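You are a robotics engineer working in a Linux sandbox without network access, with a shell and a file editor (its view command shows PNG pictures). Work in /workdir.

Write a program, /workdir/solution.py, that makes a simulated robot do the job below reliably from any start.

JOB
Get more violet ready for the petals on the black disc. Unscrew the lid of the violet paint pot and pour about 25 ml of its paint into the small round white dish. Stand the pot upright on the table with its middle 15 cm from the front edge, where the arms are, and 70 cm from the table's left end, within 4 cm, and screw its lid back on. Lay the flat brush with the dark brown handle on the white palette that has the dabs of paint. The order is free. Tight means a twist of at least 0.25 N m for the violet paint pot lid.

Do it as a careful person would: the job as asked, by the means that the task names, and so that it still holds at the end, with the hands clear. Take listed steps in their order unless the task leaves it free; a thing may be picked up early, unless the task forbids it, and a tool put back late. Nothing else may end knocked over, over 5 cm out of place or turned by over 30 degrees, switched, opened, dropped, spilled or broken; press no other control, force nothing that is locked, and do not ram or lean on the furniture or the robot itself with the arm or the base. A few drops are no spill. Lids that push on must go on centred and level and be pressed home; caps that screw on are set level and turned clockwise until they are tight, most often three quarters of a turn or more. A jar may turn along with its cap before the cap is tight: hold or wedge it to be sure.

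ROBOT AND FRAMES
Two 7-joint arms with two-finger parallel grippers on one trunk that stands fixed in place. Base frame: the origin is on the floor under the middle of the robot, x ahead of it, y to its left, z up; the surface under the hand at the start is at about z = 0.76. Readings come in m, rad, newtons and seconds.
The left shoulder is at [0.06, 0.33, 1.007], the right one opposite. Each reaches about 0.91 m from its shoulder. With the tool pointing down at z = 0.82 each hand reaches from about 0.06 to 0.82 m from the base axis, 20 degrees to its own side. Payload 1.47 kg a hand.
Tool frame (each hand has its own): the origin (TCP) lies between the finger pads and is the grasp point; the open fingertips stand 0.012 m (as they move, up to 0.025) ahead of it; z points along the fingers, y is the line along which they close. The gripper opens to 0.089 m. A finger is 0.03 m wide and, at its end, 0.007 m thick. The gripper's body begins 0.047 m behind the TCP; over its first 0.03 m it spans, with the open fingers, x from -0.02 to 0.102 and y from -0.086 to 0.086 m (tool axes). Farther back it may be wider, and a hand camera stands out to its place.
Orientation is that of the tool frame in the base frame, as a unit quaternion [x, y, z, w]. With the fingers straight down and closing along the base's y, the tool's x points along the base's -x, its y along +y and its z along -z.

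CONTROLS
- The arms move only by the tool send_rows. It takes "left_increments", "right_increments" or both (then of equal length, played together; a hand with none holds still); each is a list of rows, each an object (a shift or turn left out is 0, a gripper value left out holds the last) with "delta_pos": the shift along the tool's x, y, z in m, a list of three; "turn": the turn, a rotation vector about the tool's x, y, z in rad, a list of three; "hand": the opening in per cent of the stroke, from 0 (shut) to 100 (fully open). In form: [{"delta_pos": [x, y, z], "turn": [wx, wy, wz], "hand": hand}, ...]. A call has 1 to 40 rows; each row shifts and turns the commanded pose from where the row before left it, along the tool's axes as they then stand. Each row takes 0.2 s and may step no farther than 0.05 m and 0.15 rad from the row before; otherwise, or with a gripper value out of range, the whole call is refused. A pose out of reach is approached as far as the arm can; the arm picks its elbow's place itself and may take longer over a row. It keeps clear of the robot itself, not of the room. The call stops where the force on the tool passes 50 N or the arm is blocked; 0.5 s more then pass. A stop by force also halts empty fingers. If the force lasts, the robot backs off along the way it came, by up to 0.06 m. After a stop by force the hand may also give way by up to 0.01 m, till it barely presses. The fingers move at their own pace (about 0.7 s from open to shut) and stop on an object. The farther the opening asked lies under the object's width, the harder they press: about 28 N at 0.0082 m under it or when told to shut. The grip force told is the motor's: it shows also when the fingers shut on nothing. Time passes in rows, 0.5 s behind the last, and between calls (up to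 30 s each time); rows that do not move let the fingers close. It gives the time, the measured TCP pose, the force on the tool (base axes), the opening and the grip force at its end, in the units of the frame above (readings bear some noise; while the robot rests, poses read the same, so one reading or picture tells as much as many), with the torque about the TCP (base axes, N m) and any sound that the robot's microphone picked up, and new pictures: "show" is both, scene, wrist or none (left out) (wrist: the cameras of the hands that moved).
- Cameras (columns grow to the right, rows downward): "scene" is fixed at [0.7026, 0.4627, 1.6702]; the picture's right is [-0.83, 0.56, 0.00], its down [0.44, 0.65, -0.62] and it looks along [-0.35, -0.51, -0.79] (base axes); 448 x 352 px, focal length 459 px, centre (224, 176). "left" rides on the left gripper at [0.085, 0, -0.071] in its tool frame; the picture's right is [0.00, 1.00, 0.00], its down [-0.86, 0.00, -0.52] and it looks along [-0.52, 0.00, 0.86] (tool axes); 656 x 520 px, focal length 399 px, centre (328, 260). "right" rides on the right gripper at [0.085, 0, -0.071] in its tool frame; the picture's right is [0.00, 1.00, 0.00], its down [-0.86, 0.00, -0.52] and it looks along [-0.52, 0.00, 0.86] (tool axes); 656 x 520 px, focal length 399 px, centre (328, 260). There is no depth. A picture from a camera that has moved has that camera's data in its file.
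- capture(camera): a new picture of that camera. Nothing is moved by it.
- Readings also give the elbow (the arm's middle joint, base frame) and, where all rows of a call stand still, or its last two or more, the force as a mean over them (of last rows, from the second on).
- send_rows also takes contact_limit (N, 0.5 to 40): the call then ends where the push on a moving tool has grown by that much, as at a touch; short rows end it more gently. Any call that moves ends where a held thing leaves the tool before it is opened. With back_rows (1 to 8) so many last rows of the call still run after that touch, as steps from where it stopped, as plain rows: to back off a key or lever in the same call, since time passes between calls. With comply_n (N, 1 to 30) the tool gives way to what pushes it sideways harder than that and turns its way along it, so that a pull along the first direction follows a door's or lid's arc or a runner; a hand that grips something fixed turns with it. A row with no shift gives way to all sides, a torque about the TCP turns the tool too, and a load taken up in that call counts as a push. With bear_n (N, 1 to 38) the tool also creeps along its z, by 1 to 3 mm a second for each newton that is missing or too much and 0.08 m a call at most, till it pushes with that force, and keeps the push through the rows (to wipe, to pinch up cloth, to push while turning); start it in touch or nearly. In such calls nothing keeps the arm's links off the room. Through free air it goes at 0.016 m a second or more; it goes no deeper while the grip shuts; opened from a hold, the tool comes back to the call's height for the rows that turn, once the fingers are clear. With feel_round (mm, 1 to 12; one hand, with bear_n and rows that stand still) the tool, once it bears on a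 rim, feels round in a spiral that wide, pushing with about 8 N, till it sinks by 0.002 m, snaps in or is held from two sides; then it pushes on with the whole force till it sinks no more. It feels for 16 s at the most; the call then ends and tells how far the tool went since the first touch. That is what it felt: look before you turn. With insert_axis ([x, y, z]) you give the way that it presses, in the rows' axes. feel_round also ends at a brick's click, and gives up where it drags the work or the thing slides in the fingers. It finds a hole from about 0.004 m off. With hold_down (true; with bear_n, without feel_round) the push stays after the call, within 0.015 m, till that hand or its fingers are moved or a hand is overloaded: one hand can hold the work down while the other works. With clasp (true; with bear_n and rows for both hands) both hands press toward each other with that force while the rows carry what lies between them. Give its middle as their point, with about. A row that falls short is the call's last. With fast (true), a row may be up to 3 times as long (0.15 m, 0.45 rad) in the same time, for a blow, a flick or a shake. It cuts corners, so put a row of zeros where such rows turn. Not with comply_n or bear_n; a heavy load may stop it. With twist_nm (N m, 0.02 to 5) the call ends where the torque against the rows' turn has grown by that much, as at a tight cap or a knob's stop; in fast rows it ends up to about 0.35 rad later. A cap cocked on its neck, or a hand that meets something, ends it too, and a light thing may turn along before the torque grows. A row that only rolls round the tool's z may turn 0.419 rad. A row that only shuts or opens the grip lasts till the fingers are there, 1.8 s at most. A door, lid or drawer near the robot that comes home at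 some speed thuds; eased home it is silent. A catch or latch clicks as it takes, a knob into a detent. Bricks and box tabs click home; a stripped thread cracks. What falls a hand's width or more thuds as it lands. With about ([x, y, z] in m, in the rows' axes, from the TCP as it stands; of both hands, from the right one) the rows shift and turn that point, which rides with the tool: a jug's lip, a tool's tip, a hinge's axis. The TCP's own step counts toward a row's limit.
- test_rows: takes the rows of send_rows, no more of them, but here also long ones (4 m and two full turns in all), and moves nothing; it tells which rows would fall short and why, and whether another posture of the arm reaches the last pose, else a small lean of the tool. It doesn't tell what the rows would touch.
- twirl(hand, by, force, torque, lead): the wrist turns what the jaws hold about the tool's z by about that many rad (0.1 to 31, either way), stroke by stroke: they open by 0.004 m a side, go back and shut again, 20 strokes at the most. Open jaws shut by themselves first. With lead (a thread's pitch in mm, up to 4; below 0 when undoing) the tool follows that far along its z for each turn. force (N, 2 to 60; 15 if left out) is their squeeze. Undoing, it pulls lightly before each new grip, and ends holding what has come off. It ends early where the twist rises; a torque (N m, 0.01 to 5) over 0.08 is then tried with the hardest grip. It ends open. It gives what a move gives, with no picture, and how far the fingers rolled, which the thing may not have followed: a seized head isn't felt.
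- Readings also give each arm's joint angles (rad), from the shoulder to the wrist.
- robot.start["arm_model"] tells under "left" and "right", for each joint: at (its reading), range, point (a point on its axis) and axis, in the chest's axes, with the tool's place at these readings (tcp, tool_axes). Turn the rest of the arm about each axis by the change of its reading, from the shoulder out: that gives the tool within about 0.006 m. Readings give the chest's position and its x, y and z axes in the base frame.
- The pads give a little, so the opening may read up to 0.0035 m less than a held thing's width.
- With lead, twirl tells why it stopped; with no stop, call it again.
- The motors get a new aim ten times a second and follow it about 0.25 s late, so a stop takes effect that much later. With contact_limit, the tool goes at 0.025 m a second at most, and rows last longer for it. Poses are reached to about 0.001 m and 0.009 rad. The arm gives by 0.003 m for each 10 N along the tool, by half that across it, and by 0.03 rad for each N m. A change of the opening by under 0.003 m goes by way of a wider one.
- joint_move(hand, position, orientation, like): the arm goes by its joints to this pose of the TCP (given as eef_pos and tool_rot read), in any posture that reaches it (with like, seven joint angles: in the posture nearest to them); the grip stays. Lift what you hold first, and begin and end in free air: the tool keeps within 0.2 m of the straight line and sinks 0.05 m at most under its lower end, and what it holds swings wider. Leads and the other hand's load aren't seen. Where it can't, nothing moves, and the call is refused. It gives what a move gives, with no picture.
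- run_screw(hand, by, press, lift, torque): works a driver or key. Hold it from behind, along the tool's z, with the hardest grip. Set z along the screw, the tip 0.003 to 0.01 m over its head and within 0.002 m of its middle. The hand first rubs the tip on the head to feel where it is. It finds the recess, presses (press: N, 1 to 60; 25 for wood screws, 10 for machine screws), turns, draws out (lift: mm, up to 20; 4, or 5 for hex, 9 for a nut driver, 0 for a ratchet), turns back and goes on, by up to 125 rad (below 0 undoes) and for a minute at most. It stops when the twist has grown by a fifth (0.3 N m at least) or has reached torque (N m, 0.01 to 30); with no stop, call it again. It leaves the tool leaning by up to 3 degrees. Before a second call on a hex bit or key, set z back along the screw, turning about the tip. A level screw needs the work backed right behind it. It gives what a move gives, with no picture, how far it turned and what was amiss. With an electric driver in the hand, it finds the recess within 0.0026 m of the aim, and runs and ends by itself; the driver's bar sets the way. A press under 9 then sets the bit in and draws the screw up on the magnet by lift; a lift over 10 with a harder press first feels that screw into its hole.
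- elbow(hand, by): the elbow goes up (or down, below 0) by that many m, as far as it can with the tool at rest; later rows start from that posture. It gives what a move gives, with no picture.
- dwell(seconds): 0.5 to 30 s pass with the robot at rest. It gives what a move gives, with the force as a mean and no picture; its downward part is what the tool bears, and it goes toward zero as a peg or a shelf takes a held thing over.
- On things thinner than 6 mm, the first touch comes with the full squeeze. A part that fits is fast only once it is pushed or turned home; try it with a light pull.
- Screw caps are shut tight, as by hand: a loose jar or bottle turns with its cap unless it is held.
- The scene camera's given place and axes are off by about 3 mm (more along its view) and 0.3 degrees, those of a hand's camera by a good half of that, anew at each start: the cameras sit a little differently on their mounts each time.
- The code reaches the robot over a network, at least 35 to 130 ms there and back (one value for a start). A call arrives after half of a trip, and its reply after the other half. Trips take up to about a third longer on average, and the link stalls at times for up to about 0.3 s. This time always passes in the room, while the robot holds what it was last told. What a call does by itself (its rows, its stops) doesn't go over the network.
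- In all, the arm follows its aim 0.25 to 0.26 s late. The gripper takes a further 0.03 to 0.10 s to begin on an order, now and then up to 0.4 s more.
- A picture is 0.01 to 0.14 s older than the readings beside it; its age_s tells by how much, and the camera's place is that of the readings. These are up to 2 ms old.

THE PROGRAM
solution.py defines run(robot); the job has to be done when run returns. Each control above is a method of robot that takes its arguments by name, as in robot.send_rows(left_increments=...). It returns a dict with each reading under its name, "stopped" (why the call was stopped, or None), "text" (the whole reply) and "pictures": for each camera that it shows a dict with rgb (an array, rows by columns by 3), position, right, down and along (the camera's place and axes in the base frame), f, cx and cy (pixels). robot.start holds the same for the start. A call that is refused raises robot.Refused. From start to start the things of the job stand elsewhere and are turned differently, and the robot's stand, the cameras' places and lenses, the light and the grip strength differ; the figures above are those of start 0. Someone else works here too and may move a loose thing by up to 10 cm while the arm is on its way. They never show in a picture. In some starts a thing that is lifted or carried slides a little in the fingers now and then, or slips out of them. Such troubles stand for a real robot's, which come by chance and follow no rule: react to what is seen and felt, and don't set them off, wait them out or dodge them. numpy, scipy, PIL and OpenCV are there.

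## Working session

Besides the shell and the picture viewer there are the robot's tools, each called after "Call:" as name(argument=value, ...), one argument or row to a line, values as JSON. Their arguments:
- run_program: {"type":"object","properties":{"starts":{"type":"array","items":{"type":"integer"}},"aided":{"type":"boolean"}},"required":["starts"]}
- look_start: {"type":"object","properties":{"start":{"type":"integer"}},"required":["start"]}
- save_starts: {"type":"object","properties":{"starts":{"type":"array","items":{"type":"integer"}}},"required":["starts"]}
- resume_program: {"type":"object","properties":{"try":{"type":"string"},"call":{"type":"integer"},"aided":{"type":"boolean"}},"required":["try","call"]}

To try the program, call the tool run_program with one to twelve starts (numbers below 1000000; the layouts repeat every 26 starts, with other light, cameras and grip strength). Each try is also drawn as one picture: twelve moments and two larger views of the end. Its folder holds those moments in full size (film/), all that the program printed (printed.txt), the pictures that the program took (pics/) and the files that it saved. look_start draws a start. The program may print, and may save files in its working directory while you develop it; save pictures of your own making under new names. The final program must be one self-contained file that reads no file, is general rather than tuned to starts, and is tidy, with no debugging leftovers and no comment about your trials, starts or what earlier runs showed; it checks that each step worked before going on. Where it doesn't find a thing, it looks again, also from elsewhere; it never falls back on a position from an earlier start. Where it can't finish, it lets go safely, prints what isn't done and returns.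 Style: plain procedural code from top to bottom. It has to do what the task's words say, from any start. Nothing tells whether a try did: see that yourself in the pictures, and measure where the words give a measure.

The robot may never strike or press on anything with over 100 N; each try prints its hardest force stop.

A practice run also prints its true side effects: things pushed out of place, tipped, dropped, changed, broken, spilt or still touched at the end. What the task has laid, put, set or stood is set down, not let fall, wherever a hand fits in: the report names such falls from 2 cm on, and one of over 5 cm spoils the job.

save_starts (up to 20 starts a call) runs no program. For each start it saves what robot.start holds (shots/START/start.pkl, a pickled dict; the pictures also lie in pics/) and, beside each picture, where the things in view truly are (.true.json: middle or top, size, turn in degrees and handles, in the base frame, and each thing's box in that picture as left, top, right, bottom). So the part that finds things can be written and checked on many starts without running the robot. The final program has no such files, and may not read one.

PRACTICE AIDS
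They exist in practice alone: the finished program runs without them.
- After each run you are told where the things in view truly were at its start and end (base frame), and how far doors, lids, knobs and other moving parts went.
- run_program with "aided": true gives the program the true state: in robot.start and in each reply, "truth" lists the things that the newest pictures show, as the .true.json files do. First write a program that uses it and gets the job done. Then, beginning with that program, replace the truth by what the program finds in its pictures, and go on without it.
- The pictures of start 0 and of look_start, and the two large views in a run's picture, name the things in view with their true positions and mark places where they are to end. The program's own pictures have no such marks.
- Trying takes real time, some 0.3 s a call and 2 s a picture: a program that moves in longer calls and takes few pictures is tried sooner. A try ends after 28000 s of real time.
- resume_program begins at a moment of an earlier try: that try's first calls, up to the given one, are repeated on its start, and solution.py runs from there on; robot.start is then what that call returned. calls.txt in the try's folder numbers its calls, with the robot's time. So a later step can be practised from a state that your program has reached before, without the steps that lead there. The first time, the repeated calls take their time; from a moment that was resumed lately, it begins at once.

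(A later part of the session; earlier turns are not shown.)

```bash
cd /workdir && ls && cat mk.sh && wc -l p_*.py && cat p_job.py
```

```text
cp.py
data.py
ed.py
exp.py
kin.py
lev.py
lg.sh
lib0.py
lib1.py
mk.sh
mont.py
old
p_dev.py
p_exp.py
p_head.py
p_job.py
p_move.py
p_see.py
pics
runs
shots
solution.py
start0
summ.py
t2.py
t3.py
t_col.py
t_diff.py
t_edge.py
t_edge2.py
t_fuzz.py
t_g2.py
t_g3.py
t_g4.py
t_gauge.py
t_held.py
t_ly.py
t_mouth.py
t_mouth2.py
t_mouth3.py
t_mouth4.py
t_pal.py
t_seat.py
t_see.py
t_slide.py
t_up.py
v
cd /workdir; cat p_head.py p_see.py p_move.py p_job.py "$@" > solution.py; python3 -m pyflakes solution.py 2>/dev/null; python3 -c "import ast;ast.parse(open('solution.py').read())"
   32 p_dev.py
   36 p_exp.py
   67 p_head.py
  615 p_job.py
  184 p_move.py
  414 p_see.py
 1348 total


# ---------------------------------------------------------------- the table


def table_edge(pic, name):
    return find_edge(pic, 0, -1, 0.45, 0.05, 0.25) if name == 'front edge' else find_edge(pic, 1, 1, 0.5, 0.42, 0.16)


def agreed(sights):
    """The mean of the two sights of an edge that agree best, or None where no two do."""
    pairs = [(abs(a[0] - b[0]), a, b) for a, b in combinations(filter(None, sights), 2)]
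    return tuple(np.mean(min(pairs)[1:], axis=0)) if pairs and min(pairs)[0] < 0.015 else None


def survey(robot):
    """The first sight of each thing (None where there was none), and all sights of the table's edges."""
    pics = []
    for views in FIRST_VIEWS:
        follow(robot, {hand: [stance(view)] for hand, view in views.items()}, opening=100, rest=1)
        pics += [look(robot, hand) for hand in views]
    known = {'sights': {name: [table_edge(pic, name) for pic in pics] for name in MORE_VIEWS}}
    finders = {'dish': find_dish, 'palette': find_palette, 'brush': find_brush,
               'pot': lambda pic: find_violet(pic, TOP_Z['pot'])}
    pics = [pic for pic in pics if pic['position'][1] < 0.4]
    for name, finder in finders.items():
        known[name] = max(filter(None, map(finder, pics)), key=lambda found: found[0], default=None)
    return known


def find_edges(robot, known):
    """Settle where the table's edges run, from more views where no two agree yet."""
    for name, sights in known['sights'].items():
        for view in MORE_VIEWS[name]:
            if not agreed(sights):
                travel(robot, 'left', *stance(view), rest=1)
                sights.append(table_edge(look(robot, 'left'), name))
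        if not agreed(sights):
            raise NotDone(f"the table's {name} is not to be made out")
        known[name] = agreed(sights)


def standing_place(known):
    """The place on the table that the job names for the pot, eased away from the dish where that is close."""
    (front, slope), y = known['front edge'], known['left end'][0] - FROM_LEFT
    spot = np.array([front + slope * (y - 0.05) + FROM_FRONT, y])
    if known['dish']:
        gap = spot - known['dish'][1]
        spot += gap / np.linalg.norm(gap) * np.clip(DISH_RADIUS + POT_RADIUS + 0.012 - np.linalg.norm(gap), 0, 0.028)
    return spot


# ---------------------------------------------------------------- the brush


def reaching(place, along):
    """Axes of the right hand closing across this direction, leaning out as far as the reach needs."""
    azimuth = np.degrees(np.arctan2(along[1], along[0]))
    azimuth = min((azimuth, azimuth + 180), key=lambda a: abs(wrist_angle('right', place, a) + 30))
    out = place[:2] - SHOULDER['right']
    lean = np.arcsin(np.clip((np.linalg.norm(out) - 0.71) / 0.26, 0, 0.6))
    return turn(lean * np.array([out[1], -out[0], 0]) / np.linalg.norm(out)) @ tool(azimuth)


def holds_brush():
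    return 0.004 < width('right') < 0.014


def draw_nearer(robot, place, axes):
    """With shut fingers, rake the brush in from where the hand leans too far across it to pinch it."""
    outward = np.sign(axes[2, 1]) * axes[:, 1] * [1, 1, 0]
    place = place + 0.022 * outward
    move(robot, 'right', place + 0.025 * UP, reaching(place[:2], axes[:, 0]), speed=0.1, opening=0, rest=3)
    touch(robot, 'right', place - 0.008 * UP, 2.5)
    shift(robot, 'right', 0.001 * UP, rest=1)
    touch(robot, 'right', pose('right')[0] - 0.04 * outward, 4)
    shift(robot, 'right', 0.01 * outward + 0.04 * UP, speed=0.1, rest=0)


def pick_brush(robot, known):
    """Close the right hand on the brush and lift it. Gives its head's direction in the tool frame, or None."""
    for _ in range(8):
        _, middle, head = known['brush']
        axes = reaching(middle, head)
        place = np.r_[middle, BRUSH_Z] - (TIP - 0.002) * axes[:, 2]
        travel(robot, 'right', place + 0.045 * UP, axes, clear=0.88, opening=28, rest=3)
        known['brush'] = brush = find_brush(look(robot, 'right'), middle)
        if brush is None:
            return None
        off = brush[1] - middle
        if abs(off @ head) < 0.02 and abs(off @ [-head[1], head[0]]) < 0.008 and abs(head @ brush[2]) > 0.995:
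            place[:2] += off
            if abs(axes[2, 1]) < 0.18:
                break
            draw_nearer(robot, place, axes)
    else:
        return None
    move(robot, 'right', place + 0.018 * UP, speed=0.1)
    for opening in (16, 0):
        lower(robot, 'right', place[2] - 0.008, 2)
        grip(robot, 'right', opening)
    if holds_brush():
        shift(robot, 'right', 0.07 * UP, speed=0.12)
    return axes.T @ np.r_[head, 0] if holds_brush() else None


def put_brush(robot, known, head):
    """Lay the held brush along the palette, beside the dabs, where the palette is last seen."""
    for _ in range(3):
        _, middle, along, aside = before = known['palette']
        azimuth = azimuth_of(reaching(middle, along))
        nearer = aside * np.sign(aside @ (SHOULDER['right'] - middle))
        pic = overlook(robot, 'right', middle + 0.16 * nearer, azimuth)
        if not holds_brush():
            return
        known['palette'] = now = find_palette(pic, middle) or search(robot, 'right', find_palette, 'palette', before)
        if np.linalg.norm(now[1] - middle) < 0.02 and abs(now[2] @ along) > 0.98:
            break
    _, middle, along, aside = known['palette']
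    axes = reaching(middle, along)
    pointing = axes @ head
    axes = Rotation.align_vectors([pointing * [1, 1, 0]], [pointing])[0].as_matrix() @ axes
    place = np.r_[middle + 0.016 * aside - 0.008 * pointing[:2], BRUSH_Z + 0.004] - (TIP - 0.002) * axes[:, 2]
    travel(robot, 'right', place + 0.025 * UP, axes, clear=0.88, speed=0.2)
    if holds_brush():
        lower(robot, 'right', place[2] - 0.008, 2.5)
        shift(robot, 'right', 0.0008 * UP, rest=1)


def lies_on(brush, palette):
    _, middle, along, aside = palette
    ends = np.array([brush[1] - 0.077 * brush[2], brush[1] + 0.097 * brush[2]]) - middle
    return (np.abs(ends @ along).max() < PALETTE_SIZE[0] / 2 - 0.005
            and np.abs(ends @ aside).max() < PALETTE_SIZE[1] / 2 - 0.02)


def view_palette(robot, known):
    """Look anew at the palette and for the brush."""
    known['brush'] = None
    if known['palette']:
        middle = known['palette'][1]
        pic = overlook(robot, 'right', middle)
        known['palette'], known['brush'] = find_palette(pic, middle), find_brush(pic)


def lay_brush(robot, known):
    """See to it that the brush lies on the palette."""
    for _ in range(6):
        known['palette'] = known['palette'] or search(robot, 'right', find_palette, 'palette')
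        known['brush'] = known['brush'] or search(robot, 'right', find_brush, 'brush')
        if lies_on(known['brush'], known['palette']):
            return
        head = pick_brush(robot, known)
        if head is not None:
            put_brush(robot, known, head)
        grip(robot, 'right', 28)
        shift(robot, 'right', max(0.86 - pose('right')[0][2], 0) * UP, speed=0.15, rest=0)
        grip(robot, 'right', 100)
        if head is not None:
            view_palette(robot, known)
    raise NotDone('the brush would not stay on the palette')


# ---------------------------------------------------------------- the pot and its lid on the table


def holds_lid():
    return 0.0403 < width('left') < 0.047


def holds_top():
    return 0.033 < width('left') < 0.054


def holds_body():
    return 0.044 < width('right') < 0.054


def held_lid(pic, expected):
    """Middle of the lid's top in the left tool's frame, as seen between the fingers or else as expected."""
    place, axes = pose('left')
    top = find_lid_top(pic, place - OVER_LID * UP, 0.012, np.arange(-0.018, 0.007, 0.002))
    return expected if top is None else axes.T @ (top - place)


def quarter_turn(robot, hold, spot, height):
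    """Tip over what the left hand holds at hold (tool frame) and set it down at spot, its middle at this height."""
    middle, axes = np.r_[spot, TABLE_Z + height], tool(90, LOW_PITCH + 90)
    shift(robot, 'left', 0.03 * UP, speed=0.1, rest=0)
    travel(robot, 'left', middle + 0.035 * UP - tool(90, LOW_PITCH) @ hold, tool(90, LOW_PITCH), speed=0.15, clear=0.87, rest=0)
    move(robot, 'left', middle + 0.025 * UP - axes @ hold, axes, spin=0.6)
    if holds_top():
        touch(robot, 'left', middle - 0.008 * UP - axes @ hold, 2)
        shift(robot, 'left', 0.0008 * UP, rest=1)
    return holds_top()


def leave(robot):
    """Open the leaning left hand and take it up and away from what it has set down."""
    grip(robot, 'left', 75)
    place, axes = pose('left')
    place = place - 0.04 * axes[:, 2] + 0.04 * UP
    follow(robot, {'left': [(place, axes), (place + 0.06 * UP, tool(azimuth_of(axes)))]}, speed=0.15, rest=0)


def turn_lid_over(robot, known):
    """Bring the lid from its back onto its edge, and with a new grip from there onto its rim."""
    first, second = np.array([0.005, 0.0, 0.022]), np.array([-0.005, 0.0, 0.018])
    axes, spot = tool(90, LOW_PITCH), np.minimum(known['home'], TURNING_AREA)
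    place = np.r_[known['lid'][1], TABLE_Z + LID_HEIGHT / 2] - axes @ first
    travel(robot, 'left', place + 0.025 * UP, axes, opening=66, rest=3)
    touch(robot, 'left', place - 0.01 * UP, 2.5)
    shift(robot, 'left', 0.003 * UP, rest=1)
    grip(robot, 'left', 0)
    if holds_lid() and quarter_turn(robot, first, spot, LID_RADIUS):
        known['lid'] = 1.0, spot
        grip(robot, 'left', 58)
        middle = np.r_[spot, TABLE_Z + LID_RADIUS]
        swing = [tool(90, LOW_PITCH + pitch) for pitch in range(90, -1, -15)]
        follow(robot, {'left': [(middle - axes @ second, axes) for axes in swing]}, speed=0.1, spin=0.6, rest=3)
        grip(robot, 'left', 0)
        if holds_lid():
            quarter_turn(robot, second, spot, LID_HEIGHT / 2)
    leave(robot)


def raise_pot(robot, known):
    """Look from straight above whether the pot lies on its side, and if so stand it up."""
    travel(robot, 'left', np.r_[known['pot'][1] - [0.06, 0], 0.97], tool(FACING, 106))
    lying = find_lying_pot(look(robot, 'left'))
    if lying is None:
        return
    _, middle, to_lid = lying
    azimuth = np.degrees(np.arctan2(-to_lid[1], -to_lid[0]))
    wrist = wrist_angle('left', middle, azimuth)
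    hold, axes = np.array([0.0, 0.0, 0.008]), tool(azimuth + np.clip(wrist, -155, 155) - wrist, LOW_PITCH)
    place, spot = np.r_[middle, TABLE_Z + POT_RADIUS] - axes @ hold, np.minimum(known.get('home', middle), TURNING_AREA)
    known['pot'] = 1.0, middle
    if not travel(robot, 'left', place + 0.05 * UP, axes, opening=100) and not touch(robot, 'left', place, 5):
        grip(robot, 'left', 0)
        if holds_top() and quarter_turn(robot, hold, spot, POT_HEIGHT / 2):
            known['pot'] = 1.0, spot
    leave(robot)


def sight(robot, known, name):
    """With the open left hand over the pot or the loose lid, set right way up, the middle of its top."""
    def finder(pic):
        return find_violet(pic, TOP_Z[name], known['dish']) or (find_lying_pot(pic) if name == 'pot' else None)

    for _ in range(10):
        known[name] = known[name] or search(robot, 'left', finder, name)
        top = np.r_[known[name][1], TOP_Z[name]]
        if np.linalg.norm(pose('right')[0][:2] - top[:2]) < 0.2:
            move(robot, 'right', *stance(ASIDE), speed=0.18, spin=0.4, rest=0)
        travel(robot, 'left', top + 0.09 * UP, tool(FACING), clear=0.86, opening=100)
        pic = look(robot, 'left')
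        known[name] = finder(pic)
        if known[name] is None:
            known[name] = finder(overlook(robot, 'left', top[:2]))
        elif np.linalg.norm(known[name][1] - top[:2]) < 0.025:
            seen = find_lid_top(pic, np.r_[known[name][1], top[2]], 0.012)
            if name == 'lid' and is_hollow(pic, known[name][1]):
                turn_lid_over(robot, known)
            elif seen is not None:
                known.setdefault('home', seen[:2])
                return seen
            elif name == 'pot':
                raise_pot(robot, known)
    raise NotDone(f'the {name} is not to be seen upright')


def take(robot, known, name):
    """Close the left hand on the lid, be it on the standing pot or loose on the table."""
    for _ in range(5):
        top = sight(robot, known, name)
        move(robot, 'left', top + 0.04 * UP, speed=0.15, opening=100 if name == 'pot' else 66, rest=3)
        top = find_lid_top(look(robot, 'left'), top, 0.008)
        if top is None:
            continue
        met = touch(robot, 'left', top + (OVER_LID if name == 'pot' else 0.003) * UP, 3.5)
        if name == 'lid' and met and pose('left')[0][2] < top[2] + 0.017:
            met = shift(robot, 'left', 0.003 * UP, rest=1)
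        if not met:
            grip(robot, 'left', 0)
            if holds_lid():
                return
            grip(robot, 'left', 66)
        shift(robot, 'left', 0.05 * UP, speed=0.1)
    raise NotDone(f'the {name} could not be gripped')


def put_down(robot, known, name, spot):
    """Set the pot or the lid that hangs in the left hand on the table at spot."""
    place = np.r_[spot, max(TOP_Z[name] + OVER_LID, TABLE_Z + TIP)]
    axes = pose('left')[1] if np.linalg.norm(pose('left')[0][:2] - spot) < 0.03 else tool(FACING)
    travel(robot, 'left', place + 0.025 * UP, tool(azimuth_of(axes)), speed=0.15, clear=place[2] + 0.07)
    if holds_top():
        touch(robot, 'left', place - 0.012 * UP, 3)
    known[name] = 1.0, pose('left')[0][:2]
    grip(robot, 'left', 75)
    shift(robot, 'left', 0.07 * UP, speed=0.12, rest=0)


def stand_pot(robot, known):
    """See to it that the pot stands at its place."""
    goal = standing_place(known) if 'front edge' in known and 'left end' in known else None
    if holds_top():
        put_down(robot, known, 'pot', known['home'] if goal is None else goal)
    if goal is None:
        raise NotDone('its place is not known')
    for _ in range(5):
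        if np.linalg.norm(sight(robot, known, 'pot')[:2] - goal) < 0.011:
            return
        take(robot, known, 'pot')
        put_down(robot, known, 'pot', goal)
    raise NotDone('the pot does not stay at its place')


# ---------------------------------------------------------------- the pot between the hands


def hand_over(robot, known):
    """Lift the pot by its lid and take its body in the right hand."""
    travel(robot, 'right', (0.42, -0.18, 1.05), tool(90), opening=100, rest=0)
    move(robot, 'right', *stance(WAITING), rest=0)
    for _ in range(4):
        take(robot, known, 'pot')
        stood, seat = pose('left')[0][:2], held_lid(look(robot, 'left'), np.array([0, 0, OVER_LID]))
        path = np.r_[stood, 0.9], np.r_[np.clip(stood, *HANDOVER_AREA), HANDOVER_Z]
        follow(robot, {'left': [(place, tool(FACING)) for place in path]}, speed=0.12, rest=3)
        if not holds_lid():
            continue
        place = pose('left')[0] + tool(FACING) @ (held_lid(look(robot, 'left'), seat) - seat)
        body = place - (OVER_LID + POT_HEIGHT - OVER_FOOT) * UP
        move(robot, 'right', body + [0, -0.06, 0], tool(90, 0), rest=3)
        if holds_lid() and not touch(robot, 'right', body, 5):
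            grip(robot, 'right', 0)
            if holds_body():
                place[:2] = pose('right')[0][0], pose('left')[0][1]
                grip(robot, 'left', 70)
                move(robot, 'left', place, tool(FACING), speed=0.05, rest=3)
                known['lid place'], known['holding'] = pose('left')[0], pose('right')
                known['seat'] = held_lid(look(robot, 'left'), seat)
                return
        withdraw(robot)
        if holds_lid():
            put_down(robot, known, 'pot', stood)
    raise NotDone('the pot could not be passed from hand to hand')


def withdraw(robot):
    """Open the right hand and draw it back, level, from the pot."""
    grip(robot, 'right', 100)
    follow(robot, {'right': [(pose('right')[0] - [0, 0.07, 0], tool(90, 0)), stance(WAITING)]}, speed=0.18, rest=0)


def present(robot, known):
    """With the left hand above it, bring the upright pot back to where it was unscrewed. True if both got there."""
    if travel(robot, 'left', known['lid place'] + OVER_NECK * UP, tool(FACING), speed=0.15, clear=1.02):
        return False
    place, axes = known['holding']
    return not follow(robot, {'right': [(place - [0, 0.07, 0], axes), (place, axes)]}, speed=0.15, spin=0.4, rest=3)


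def twirl(robot, **options):
    """Turn the lid. Gives how far the fingers rolled and why they stopped."""
    reply = note(robot.twirl(hand='left', **options))
    rolled = re.search(r'fingers rolled: (-?[\d.]+)', reply['text'])
    return abs(float(rolled.group(1))) if rolled else 0.0, reply['stopped'] or ''


def feel_for_lid(robot, known):
    """Close the left hand round the neck, above the collar. True if the lid is there."""
    grip(robot, 'left', 100)
    move(robot, 'left', known['lid place'] + 0.011 * UP, speed=0.05, rest=3)
    grip(robot, 'left', 0)
    return holds_lid()


def unscrew(robot, known):
    """Undo the lid till it comes off its thread."""
    for force in (40, 55, 60):
        if 'come off' in twirl(robot, by=-12, force=force, lead=-3)[1] or not feel_for_lid(robot, known):
            return
        grip(robot, 'left', 72)
        move(robot, 'left', known['lid place'], speed=0.05, rest=3)
    raise NotDone('the lid would not come off')


def clear_neck(robot, known):
    """Lift the loose lid off the neck, feeling for it there if it has slipped from the fingers."""
    for _ in range(4):
        bare = not holds_lid() and not feel_for_lid(robot, known)
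        if bare:
            grip(robot, 'left', 72)
        move(robot, 'left', known['lid place'] + 0.06 * UP, speed=0.1, rest=0)
        if bare or holds_lid():
            return
    raise NotDone('the lid could not be lifted off the neck')


def lay_lid_aside(robot, known):
    """Lift the lid off, take the open pot out of the way and set the lid down where the pot stood."""
    clear_neck(robot, known)
    move(robot, 'right', *stance(WAITING), speed=0.18, spin=0.4, rest=0)
    known['lid'] = 1.0, known['home']
    if holds_lid():
        put_down(robot, known, 'lid', known['home'])


def open_pot(robot, known):
    unscrew(robot, known)
    lay_lid_aside(robot, known)


def track_pot(known):
    """Let the lid's place follow the right hand, which gives way a little when pushed or pulled."""
    known['lid place'] += pose('right')[0] - known['holding'][0]
    known['holding'] = pose('right')[0], known['holding'][1]


def aim_lid(robot, known):
    """Bring the held lid just over the neck, as the camera sees the two."""
    pic, axes = look(robot, 'left'), tool(FACING)
    top = known['lid place'] + axes @ known['seat']
    collar = find_collar(pic, top - LID_HEIGHT * UP)
    if collar is not None:
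        seen = collar + [-COLLAR_OFFSET, 0, LID_HEIGHT]
        # Along x the right hand's fingers keep the pot in place.
        known['lid place'][1:] += (seen - top)[1:]
        top = seen
    place = top - axes @ held_lid(pic, known['seat'] + [0, 0, TIP - LID_HEIGHT - OVER_LID])
    follow(robot, {'left': [(place + height * UP, axes) for height in (0.03, 0.015)]}, speed=0.08, rest=3)


def start_thread(robot, known):
    """Without letting go, press the lid home and turn it a little. True once a pull finds it caught."""
    for feeling in (False, True, True):
        aim_lid(robot, known)
        if not holds_lid():
            return False
        off_centre = float(np.clip(pose('right')[0][0] - pose('left')[0][0], -0.006, 0.006))
        if feeling:
            note(robot.send_rows(left_increments=[{}] * 3, bear_n=8, feel_round=6))
        rows = [{}] * 4 + [{'turn': [0.0, 0.0, 0.15]}] * 10 + [{}] * 2
        note(robot.send_rows(left_increments=rows, about=[off_centre, 0.0, 0.0], bear_n=6, twist_nm=0.25))
        push = max(latest['left_wrist_force'][2], 0.0)
        caught = touch(robot, 'left', pose('left')[0] + 0.04 * UP, push + 8)
        track_pot(known)
        if caught or not holds_lid():
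            return holds_lid()
        move(robot, 'left', known['lid place'] + OVER_NECK * UP, tool(FACING), speed=0.1, rest=3)
    return False


def tighten(robot):
    """Turn the caught lid on. True if it went well down its thread, took the full twist and is still there."""
    rolled, why = 0.0, ''
    while not why and rolled < 20:
        more, why = twirl(robot, by=12, force=30, torque=TWIST, lead=3)
        rolled += max(more, 1.0)
    if 'torque asked' not in why or rolled < 2.0:
        return False
    grip(robot, 'left', 0)
    return holds_lid()


def shut_pot(robot, known):
    """Fetch the lid, set it on the neck and turn it till it is tight."""
    for _ in range(5):
        park(robot, 'left')
        move(robot, 'right', *stance(WAITING), speed=0.18, spin=0.4, rest=0)
        take(robot, known, 'lid')
        if not present(robot, known):
            continue
        if start_thread(robot, known) and tighten(robot):
            return
        if not holds_lid() and feel_for_lid(robot, known):
            unscrew(robot, known)
        lay_lid_aside(robot, known)
    raise NotDone('the lid would not screw tight')


def hand_back(robot, known):
    """Take the pot by its top in the left hand again and let it go with the right one."""
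    for _ in range(3):
        grip(robot, 'left', 72)
        if np.linalg.norm(pose('right')[0] - known['holding'][0]) > 0.02 and not present(robot, known):
            continue
        travel(robot, 'left', known['lid place'], tool(FACING), speed=0.05, rest=3)
        off = tool(FACING) @ (held_lid(look(robot, 'left'), known['seat']) - known['seat'])
        shift(robot, 'left', off, speed=0.05, rest=3)
        grip(robot, 'left', 0)
        if holds_top() or not holds_body():
            withdraw(robot)
            return
    raise NotDone('the left hand gets no hold on the pot, which stays in the right one')


# ---------------------------------------------------------------- pouring


def pour_azimuth(dish):
    """The way the pot tips: to the left, or more toward the robot where the arm would be cramped."""
    for azimuth in range(90, 150, 10):
        if np.linalg.norm(dish - 0.148 * heading(np.radians(azimuth)) - SHOULDER['right']) > 0.35:
            return azimuth
    return 150


def pouring(dish, tilt):
    """Pose of the right hand with the lip over the dish and the pot tilted by so many degrees."""
    azimuth = pour_azimuth(dish)
    height = np.interp(tilt, [0, 25, 45, 55, 70, 90], [0.185, 0.125, 0.062, 0.046, 0.032, 0.024])
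    axes = tool(azimuth, tilt)
    return np.r_[dish + 0.002 * heading(np.radians(azimuth)), DISH_RIM_Z + height] - axes @ LIP, axes


def tip(robot, dish, start, end, spin):
    tilts = np.linspace(start, end, 2 + int(abs(end - start) / 4))
    follow(robot, {'right': [pouring(dish, tilt) for tilt in tilts[1:]]}, speed=0.1, spin=spin, rest=0)


def poise(robot, known):
    """Bring the left camera beside the dish and the pot over it, short of pouring."""
    for _ in range(5):
        park(robot, 'left')
        if not known['dish']:
            move(robot, 'right', *stance(ASIDE), speed=0.15, spin=0.4)
            known['dish'] = search(robot, 'left', find_dish, 'dish')
            park(robot, 'left')
        dish = known['dish'][1]
        follow(robot, {'right': [pouring(dish, 5), pouring(dish, DRY_TILT)]}, speed=0.15, spin=0.4, rest=0)
        travel(robot, 'left', np.r_[dish + [0, 0.08], 0.975], tool(-90, 80), clear=1.02, opening=100, rest=3)
        known['dish'] = find_dish(look(robot, 'left'), dish)
        if known['dish'] and np.linalg.norm(known['dish'][1] - dish) < 0.008:
            return
    raise NotDone('the dish does not stay in sight')


def gauge(robot, known):
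    """Millilitres in the dish, read once the paint has settled."""
    poured = None
    for _ in range(4):
        pic, dish = look(robot, 'left'), known['dish'][1]
        known['dish'] = find_dish(pic, dish)
        if not known['dish'] or np.linalg.norm(known['dish'][1] - dish) > 0.008:
            poise(robot, known)
            continue
        poured, settled = paint_in_dish(pic, known['dish'][1])
        if settled or poured < 16:
            break
        dwell(robot, 2)
    if poured is None:
        raise NotDone('the paint in the dish could not be gauged')
    return poured


def pour(robot, known):
    """Tip the pot a little farther each time, till the dish holds enough."""
    poise(robot, known)
    steepest = FIRST_TILT
    for _ in range(8):
        if not holds_body():
            raise NotDone('the open pot has left the hand')
        dish = known['dish'][1]
        tip(robot, dish, DRY_TILT, steepest - 9, 0.45)
        tip(robot, dish, steepest - 9, steepest, 0.17)
        dwell(robot, 5.5)
        tip(robot, dish, steepest, steepest - 12, 0.5)
        dwell(robot, 1.5)
        tip(robot, dish, steepest - 12, DRY_TILT, 0.45)
        poured = gauge(robot, known)
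        if poured > PAINT_ML - 2 or steepest >= 85:
            break
        steepest += min((PAINT_ML - RUN_ON_ML - poured) / ML_PER_DEGREE, 6.5)
    park(robot, 'left')
    tip(robot, known['dish'][1], DRY_TILT, 0, 0.5)
    if abs(poured - PAINT_ML) > 4:
        raise NotDone(f'the dish holds about {poured:.0f} ml')


# ---------------------------------------------------------------- the whole job


def attempt(step, robot, known):
    """Run a step; where it cannot be finished, say so. True if it was."""
    try:
        step(robot, known)
    except (NotDone, robot.Refused) as why:
        print(f'Not done ({step.__name__.replace("_", " ")}): {why}')
        return False
    return True


def run(robot):
    note(robot.start)
    known = survey(robot)
    attempt(find_edges, robot, known)
    attempt(lay_brush, robot, known)
    in_hand = attempt(hand_over, robot, known)
    if in_hand and attempt(open_pot, robot, known):
        attempt(pour, robot, known)
        attempt(shut_pot, robot, known)
    else:
        print('Not done (pour): the pot was not opened')
    if in_hand and not attempt(hand_back, robot, known):
        print('Not done (stand pot): the pot could not be set down')
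        return
    attempt(stand_pot, robot, known)
    park(robot, 'left')
    move(robot, 'right', (0.42, -0.18, 1.05), tool(90), rest=0)
    view_palette(robot, known)
    attempt(lay_brush, robot, known)
```

```bash
cd /workdir && cat p_head.py p_move.py && cat p_dev.py && cat lg.sh
```

```text
"""Pour violet paint into the dish, stand and close the pot, and lay the brown brush on the palette."""
import re
from itertools import combinations

import cv2
import numpy as np
from scipy.ndimage import gaussian_filter1d, map_coordinates
from scipy.optimize import least_squares
from scipy.spatial.transform import Rotation

TABLE_Z = 0.76
POT_HEIGHT = 0.0735            # foot to the top of the shut lid
POT_RADIUS = 0.025
LID_HEIGHT = 0.0135
LID_RADIUS = 0.0215
NECK_RADIUS = 0.0187
COLLAR_OFFSET = 0.002          # how much nearer the camera the collar looks than a lid that sits over it
TOP_Z = {'pot': TABLE_Z + POT_HEIGHT, 'lid': TABLE_Z + LID_HEIGHT}
DISH_RIM_Z = 0.788
DISH_RADIUS = 0.0425
PALETTE_SIZE = (0.26, 0.182)
PALETTE_RIM_Z = 0.771
BRUSH_Z = 0.765
PAINT_ML = 25.0
FULL_DEPTH = 0.01495           # from the dish's rim down to the level of that much paint
FULL_RADIUS = 0.035            # the dish's inner radius at that level
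WALL_FLARE = 0.36
PUDDLE_Z = 0.768
PUDDLE_THICKNESS = 0.0055
DRY_TILT, FIRST_TILT = 35.0, 60.0      # degrees: well short of pouring, and a first small helping
ML_PER_DEGREE = 1.9
RUN_ON_ML = 0.5                # what tipping again brings even at the same angle
FROM_FRONT, FROM_LEFT = 0.15, 0.70
TWIST = 0.45                   # N m, well over what counts as tight

SHOULDER = {'left': np.array([0.06, 0.33]), 'right': np.array([0.06, -0.33])}
SIDE = {'left': 1, 'right': -1}
UP = np.array([0.0, 0.0, 1.0])
TIP = 0.0245                   # fingertips ahead of the TCP
OVER_LID = 0.0045              # TCP over the lid's top when gripping the pot by it
OVER_NECK = 0.075              # how far over its place on the pot the lid waits
OVER_FOOT = 0.026              # TCP over the pot's foot when gripping its body
LIP = np.array([-0.044, 0.0, 0.019])   # the pouring lip in the frame of the hand that holds the body
HANDOVER_Z = 0.965
HANDOVER_AREA = (0.38, 0.05), (0.52, 0.28)
TURNING_AREA = 0.43, 0.25      # no farther out than this has the left hand room to tip things over
FACING = 180                   # azimuth of the left hand over the pot and the lid
LOW_PITCH = 68                 # pitch of the left hand on a thing that it is to tip over by a quarter turn
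# Poses: TCP x, y, z, then the tool's azimuth and pitch in degrees.
FIRST_VIEWS = [{'left': (0.33, 0.62, 1.15, 80, 100), 'right': (0.34, -0.15, 1.15, 0, 108)},
               {'left': (0.42, 0.70, 1.10, 70, 100)},
               {'left': (0.34, 0.20, 1.15, 0, 108), 'right': (0.58, -0.16, 1.10, 0, 100)}]
MORE_VIEWS = {'front edge': [(0.34, 0.10, 1.20, 10, 108), (0.30, 0.16, 1.08, -5, 108)],
              'left end': [(0.42, 0.74, 1.12, 85, 108), (0.30, 0.58, 1.22, 75, 92)]}
PARK = {'left': (0.34, 0.42, 1.10, 150, 90), 'right': (0.40, -0.30, 1.08, 180, 90)}
BENT = [0.8, -0.3, -0.1, 1.9, 0.0, 1.5]       # the first six joints of an arm at ease
WAITING = (0.46, -0.14, 0.93, 90, 0)
ASIDE = (0.50, -0.32, 1.00, 90, 0)
# Spots of the table that each hand looks at when it searches.
SEARCH = {'left': [(0.38, 0.20), (0.38, -0.05), (0.60, 0.12), (0.36, 0.42), (0.60, 0.38), (0.36, -0.20)],
          'right': [(0.60, -0.15), (0.38, -0.12), (0.62, 0.08), (0.52, -0.40), (0.38, 0.10)]}

latest = {}                    # the newest readings


class NotDone(Exception):
    """A step that could not be finished."""


# ---------------------------------------------------------------- moving


def note(reply):
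    latest.update(reply)
    return reply


def turn(vector):
    return Rotation.from_rotvec(vector).as_matrix()


def tool(azimuth, pitch=90.0):
    """Tool axes with the fingers pitched down toward this azimuth (degrees) and closing level."""
    azimuth, pitch = np.radians([azimuth, pitch])
    z = np.array([np.cos(azimuth) * np.cos(pitch), np.sin(azimuth) * np.cos(pitch), -np.sin(pitch)])
    y = np.array([-np.sin(azimuth), np.cos(azimuth), 0.0])
    return np.column_stack([np.cross(y, z), y, z])


def stance(view):
    return np.array(view[:3], float), tool(*view[3:])


def pose(hand):
    return np.array(latest[hand + '_eef_pos'], float), Rotation.from_quat(latest[hand + '_tool_rot']).as_matrix()


def width(hand):
    return latest[hand + '_gripper_width']


def bearing(hand, place):
    return np.degrees(np.arctan2(*(place[:2] - SHOULDER[hand])[::-1]))


def azimuth_of(axes):
    return np.degrees(np.arctan2(-axes[0, 1], axes[1, 1]))


def wrapped(degrees):
    return (degrees + 180) % 360 - 180


def wrist_angle(hand, place, azimuth):
    """About where the last joint stands, in degrees, with the tool pointing down; its range ends near +-175."""
    return wrapped(SIDE[hand] * (azimuth - bearing(hand, place)) - 180)


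def between(first, second, share):
    spin = Rotation.from_matrix(first[1].T @ second[1]).as_rotvec()
    return first[0] + share * (second[0] - first[0]), first[1] @ turn(share * spin)


def follow(robot, paths, speed=0.24, spin=0.72, opening=None, rest=2, **options):
    """Take each named hand through its list of poses, easing in and out. Gives why it fell short, or None."""
    paths = {hand: [pose(hand)] + list(path) for hand, path in paths.items()}
    times = {}
    for hand, path in paths.items():
        legs = [max(np.linalg.norm(b[0] - a[0]) / speed, Rotation.from_matrix(a[1].T @ b[1]).magnitude() / spin, 1e-6)
                for a, b in zip(path, path[1:])]
        times[hand] = np.r_[0, np.cumsum(legs)]
    count = int(np.ceil(1.5 * max(t[-1] for t in times.values()) / 0.2))
    shares = np.linspace(0, 1, count + 1)
    rows = {}
    for hand, path in paths.items():
        at = np.interp(shares ** 2 * (3 - 2 * shares) * times[hand][-1], times[hand], np.arange(len(path)))
        leg = np.minimum(at.astype(int), len(path) - 2)
        poses = [between(path[k], path[k + 1], share - k) for k, share in zip(leg, at)]
        rows[hand] = [{'delta_pos': (a[1].T @ (b[0] - a[0])).tolist(),
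                       'turn': Rotation.from_matrix(a[1].T @ b[1]).as_rotvec().tolist()}
                      for a, b in zip(poses, poses[1:])] + [{} for _ in range(rest)]
        if opening is not None:
            rows[hand][0]['hand'] = opening
    for first in range(0, count + rest, 40):
        reply = note(robot.send_rows(**{hand + '_increments': rows[hand][first:first + 40] for hand in rows}, **options))
        if reply['stopped']:
            return reply['stopped']
    short = any(np.linalg.norm(pose(hand)[0] - path[-1][0]) > 0.015 for hand, path in paths.items())
    return 'out of reach' if short else None


def move(robot, hand, place, axes=None, **options):
    return follow(robot, {hand: [(np.array(place, float), pose(hand)[1] if axes is None else axes)]}, **options)


def shift(robot, hand, by, **options):
    return move(robot, hand, pose(hand)[0] + by, **options)


def way_to(hand, place, axes):
    """Poses to a downward goal, turning round whichever way keeps the wrist inside its range."""
    start = pose(hand)
    yaw = wrapped(azimuth_of(axes) - azimuth_of(start[1]))
    wrist = np.degrees(latest[hand + '_joint angles'][6])
    wrist += SIDE[hand] * (yaw - wrapped(bearing(hand, place) - bearing(hand, start[0])))
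    if abs(wrist) > 180:
        yaw -= SIDE[hand] * np.sign(wrist) * 360
    unturned = place, turn(-np.radians(yaw) * UP) @ axes
    path = [(share, *between(start, unturned, share)) for share in np.linspace(0, 1, 9)[1:]]
    return [(at, turn(share * np.radians(yaw) * UP) @ leaning) for share, at, leaning in path]


def rise(robot, hand, z):
    """Lift the hand to this height; from far out also draw it in, as the arm reaches less far higher up."""
    here = pose(hand)[0]
    out = here[:2] - SHOULDER[hand]
    inward = 0.7 * (z - here[2]) * out * (np.linalg.norm(out) > 0.65)
    move(robot, hand, np.r_[here[:2] - inward, z], rest=0)


def bend_elbow(robot, hand):
    """Bring in, by its joints, an arm whose elbow has gone straight and which rows no longer move."""
    here = pose(hand)[0]
    place = [*(here[:2] + 0.25 * (SHOULDER[hand] - here[:2])), max(here[2], 1.02)]
    note(robot.joint_move(hand=hand, position=[float(v) for v in place], orientation=latest[hand + '_tool_rot'],
                          like=BENT + [latest[hand + '_joint angles'][6]]))


def travel(robot, hand, place, axes, clear=0.92, **options):
    """Go to a downward pose, over the things on the table where it lies far off. Gives why it fell short, or None."""
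    place = np.array(place, float)
    for _ in range(2):
        here = pose(hand)[0]
        far = np.linalg.norm(place[:2] - here[:2]) > 0.03
        if far and here[2] < clear - 0.01:
            rise(robot, hand, clear)
        path = way_to(hand, place + max(clear - place[2], 0) * far * UP, axes)
        stopped = follow(robot, {hand: path + [(place, axes)]}, **options)
        if not stopped or latest[hand + '_joint angles'][3] > 0.2:
            break
        bend_elbow(robot, hand)
    return stopped


def touch(robot, hand, place, limit):
    """Creep to place; True if something was met on the way."""
    return move(robot, hand, place, speed=0.025, rest=0, contact_limit=limit) is not None


def lower(robot, hand, z, limit):
    """Creep straight down till something is met, to this height at the most."""
    touch(robot, hand, np.r_[pose(hand)[0][:2], z], limit)


def grip(robot, hand, opening):
    note(robot.send_rows(**{hand + '_increments': [{'hand': opening}]}))
    return width(hand)


def look(robot, hand):
    pic = dict(robot.capture(camera=hand)['pictures'][hand])
    pic.update(position=np.array(pic['position'], float), opening=width(hand))
    return pic


def overlook(robot, hand, spot, azimuth=None):
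    """A picture from well above this spot of the table, or as near to it as the arm reaches."""
    out = np.asarray(spot) - SHOULDER[hand]
    spot = SHOULDER[hand] + out * min(1.0, 0.64 / np.linalg.norm(out))
    azimuth = bearing(hand, spot) + 150 * SIDE[hand] if azimuth is None else azimuth
    travel(robot, hand, np.r_[spot + 0.05 * heading(np.radians(azimuth)), 1.09], tool(azimuth, 106), rest=1)
    return look(robot, hand)


def search(robot, hand, finder, name, last_seen=None):
    """Look for a thing from above one spot after another, twice over."""
    for spot in SEARCH[hand] * 2:
        found = finder(overlook(robot, hand, spot))
        if found:
            return found
    if last_seen:
        return last_seen
    raise NotDone(f'the {name} is not to be seen')


def park(robot, hand):
    travel(robot, hand, *stance(PARK[hand]), rest=1)


def dwell(robot, seconds):
    note(robot.dwell(seconds=seconds))


import time as _t, builtins as _b
_LOG=open('log.txt','w',buffering=1); _T0=_t.time()
def print(*a): _b.print(*a,file=_LOG)
def _short(v):
    if isinstance(v,np.ndarray): return np.array2string(np.round(v,4),separator=' ').replace('\n','')
    if isinstance(v,(tuple,list)): return '('+' '.join(map(_short,v))+')'
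    return '%.4f'%v if isinstance(v,(float,np.floating)) else str(v)
def _wrap(name):
    f=globals()[name]
    def g(*a,**k):
        r=f(*a,**k); print(f"  {name} ->",_short(r)[:150]); return r
    globals()[name]=g
for _n in ('find_dish','find_violet','find_palette','find_brush','find_lid_top','agreed','find_collar','held_lid','is_hollow','find_lying_pot','paint_in_dish','twirl','standing_place'): _wrap(_n)
class _Spy:
    def __init__(s,r): s._r=r; s.start=r.start; s.Refused=r.Refused; s.n=0
    def __getattr__(s,name):
        def call(**k):
            import sys
            fr=sys._getframe(1); st=[]
            while fr and len(st)<4: st.append(fr.f_code.co_name); fr=fr.f_back
            st=[x for x in st if x not in('follow','move','g','run','<module>')][:2]
            r=getattr(s._r,name)(**k); s.n+=1
            if name=='capture': print(f"#{s.n} pic {k['camera']}"); return r
            hs=[h for h in ('left','right') if h+'_increments' in k or k.get('hand')==h]
            o=' '.join(f"{h[0].upper()}{r[h+'_eef_pos']} az{azimuth_of(Rotation.from_quat(r[h+'_tool_rot']).as_matrix()):.0f} q4 {r[h+'_joint angles'][3]:.2f} q7 {r[h+'_joint angles'][6]:.2f} w{r[h+'_gripper_width']} F{np.linalg.norm(r[h+'_wrist_force']):.0f}" for h in hs)
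            ex=[l[:110] for l in r['text'].split('\n') if not l.startswith(('t:','left_','right_','chest','left joints','right joints','fingers','strokes'))]
            print(f"#{s.n} [{r['t']:.0f}|{_t.time()-_T0:.0f}] {'<'.join(st)} {o}",*(['!!']+ex if ex else [])); return r
        return call
_run=run
def run(robot): _run(_Spy(robot))
# short digest of each try in a run: sh lg.sh 010
for d in /workdir/runs/$1_start*; do echo "== $(basename $d) $(grep '^#' $d/log.txt | grep -o '\[[0-9]*|[0-9]*\]' | tail -1) ml $(grep 'paint_in_dish' $d/log.txt | sed 's/.*(\([0-9]*\..\).*/\1/' | tr '\n' ' ') feel $(grep 'since the first' $d/log.txt | sed 's/.*first touch: \(\[[^]]*\]\).*/\1/' | tr '\n' ' ') $(grep 'twirl ->' $d/log.txt | sed 's/twirl ->//; s/it has come.*/off)/; s/the twist at the wrist rose.*/tight)/' | tr -s ' ' | tr -d '\n') down $(grep 'touch<put_down' $d/log.txt | sed 's/.*L\[[^]]*, \([0-9.]*\)\].*/\1/' | tr '\n' ' ')"
grep -v '^#\|^  ' $d/log.txt; grep 'find_collar -> None' $d/log.txt
grep '!!' $d/log.txt | grep -v 'force on the tool changed by as much as was asked\|come off its thread\|rose to the torque asked\|since the first touch' | cut -c1-200 | head -${2:-5}; cat $d/printed.txt | tail -5; done
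```

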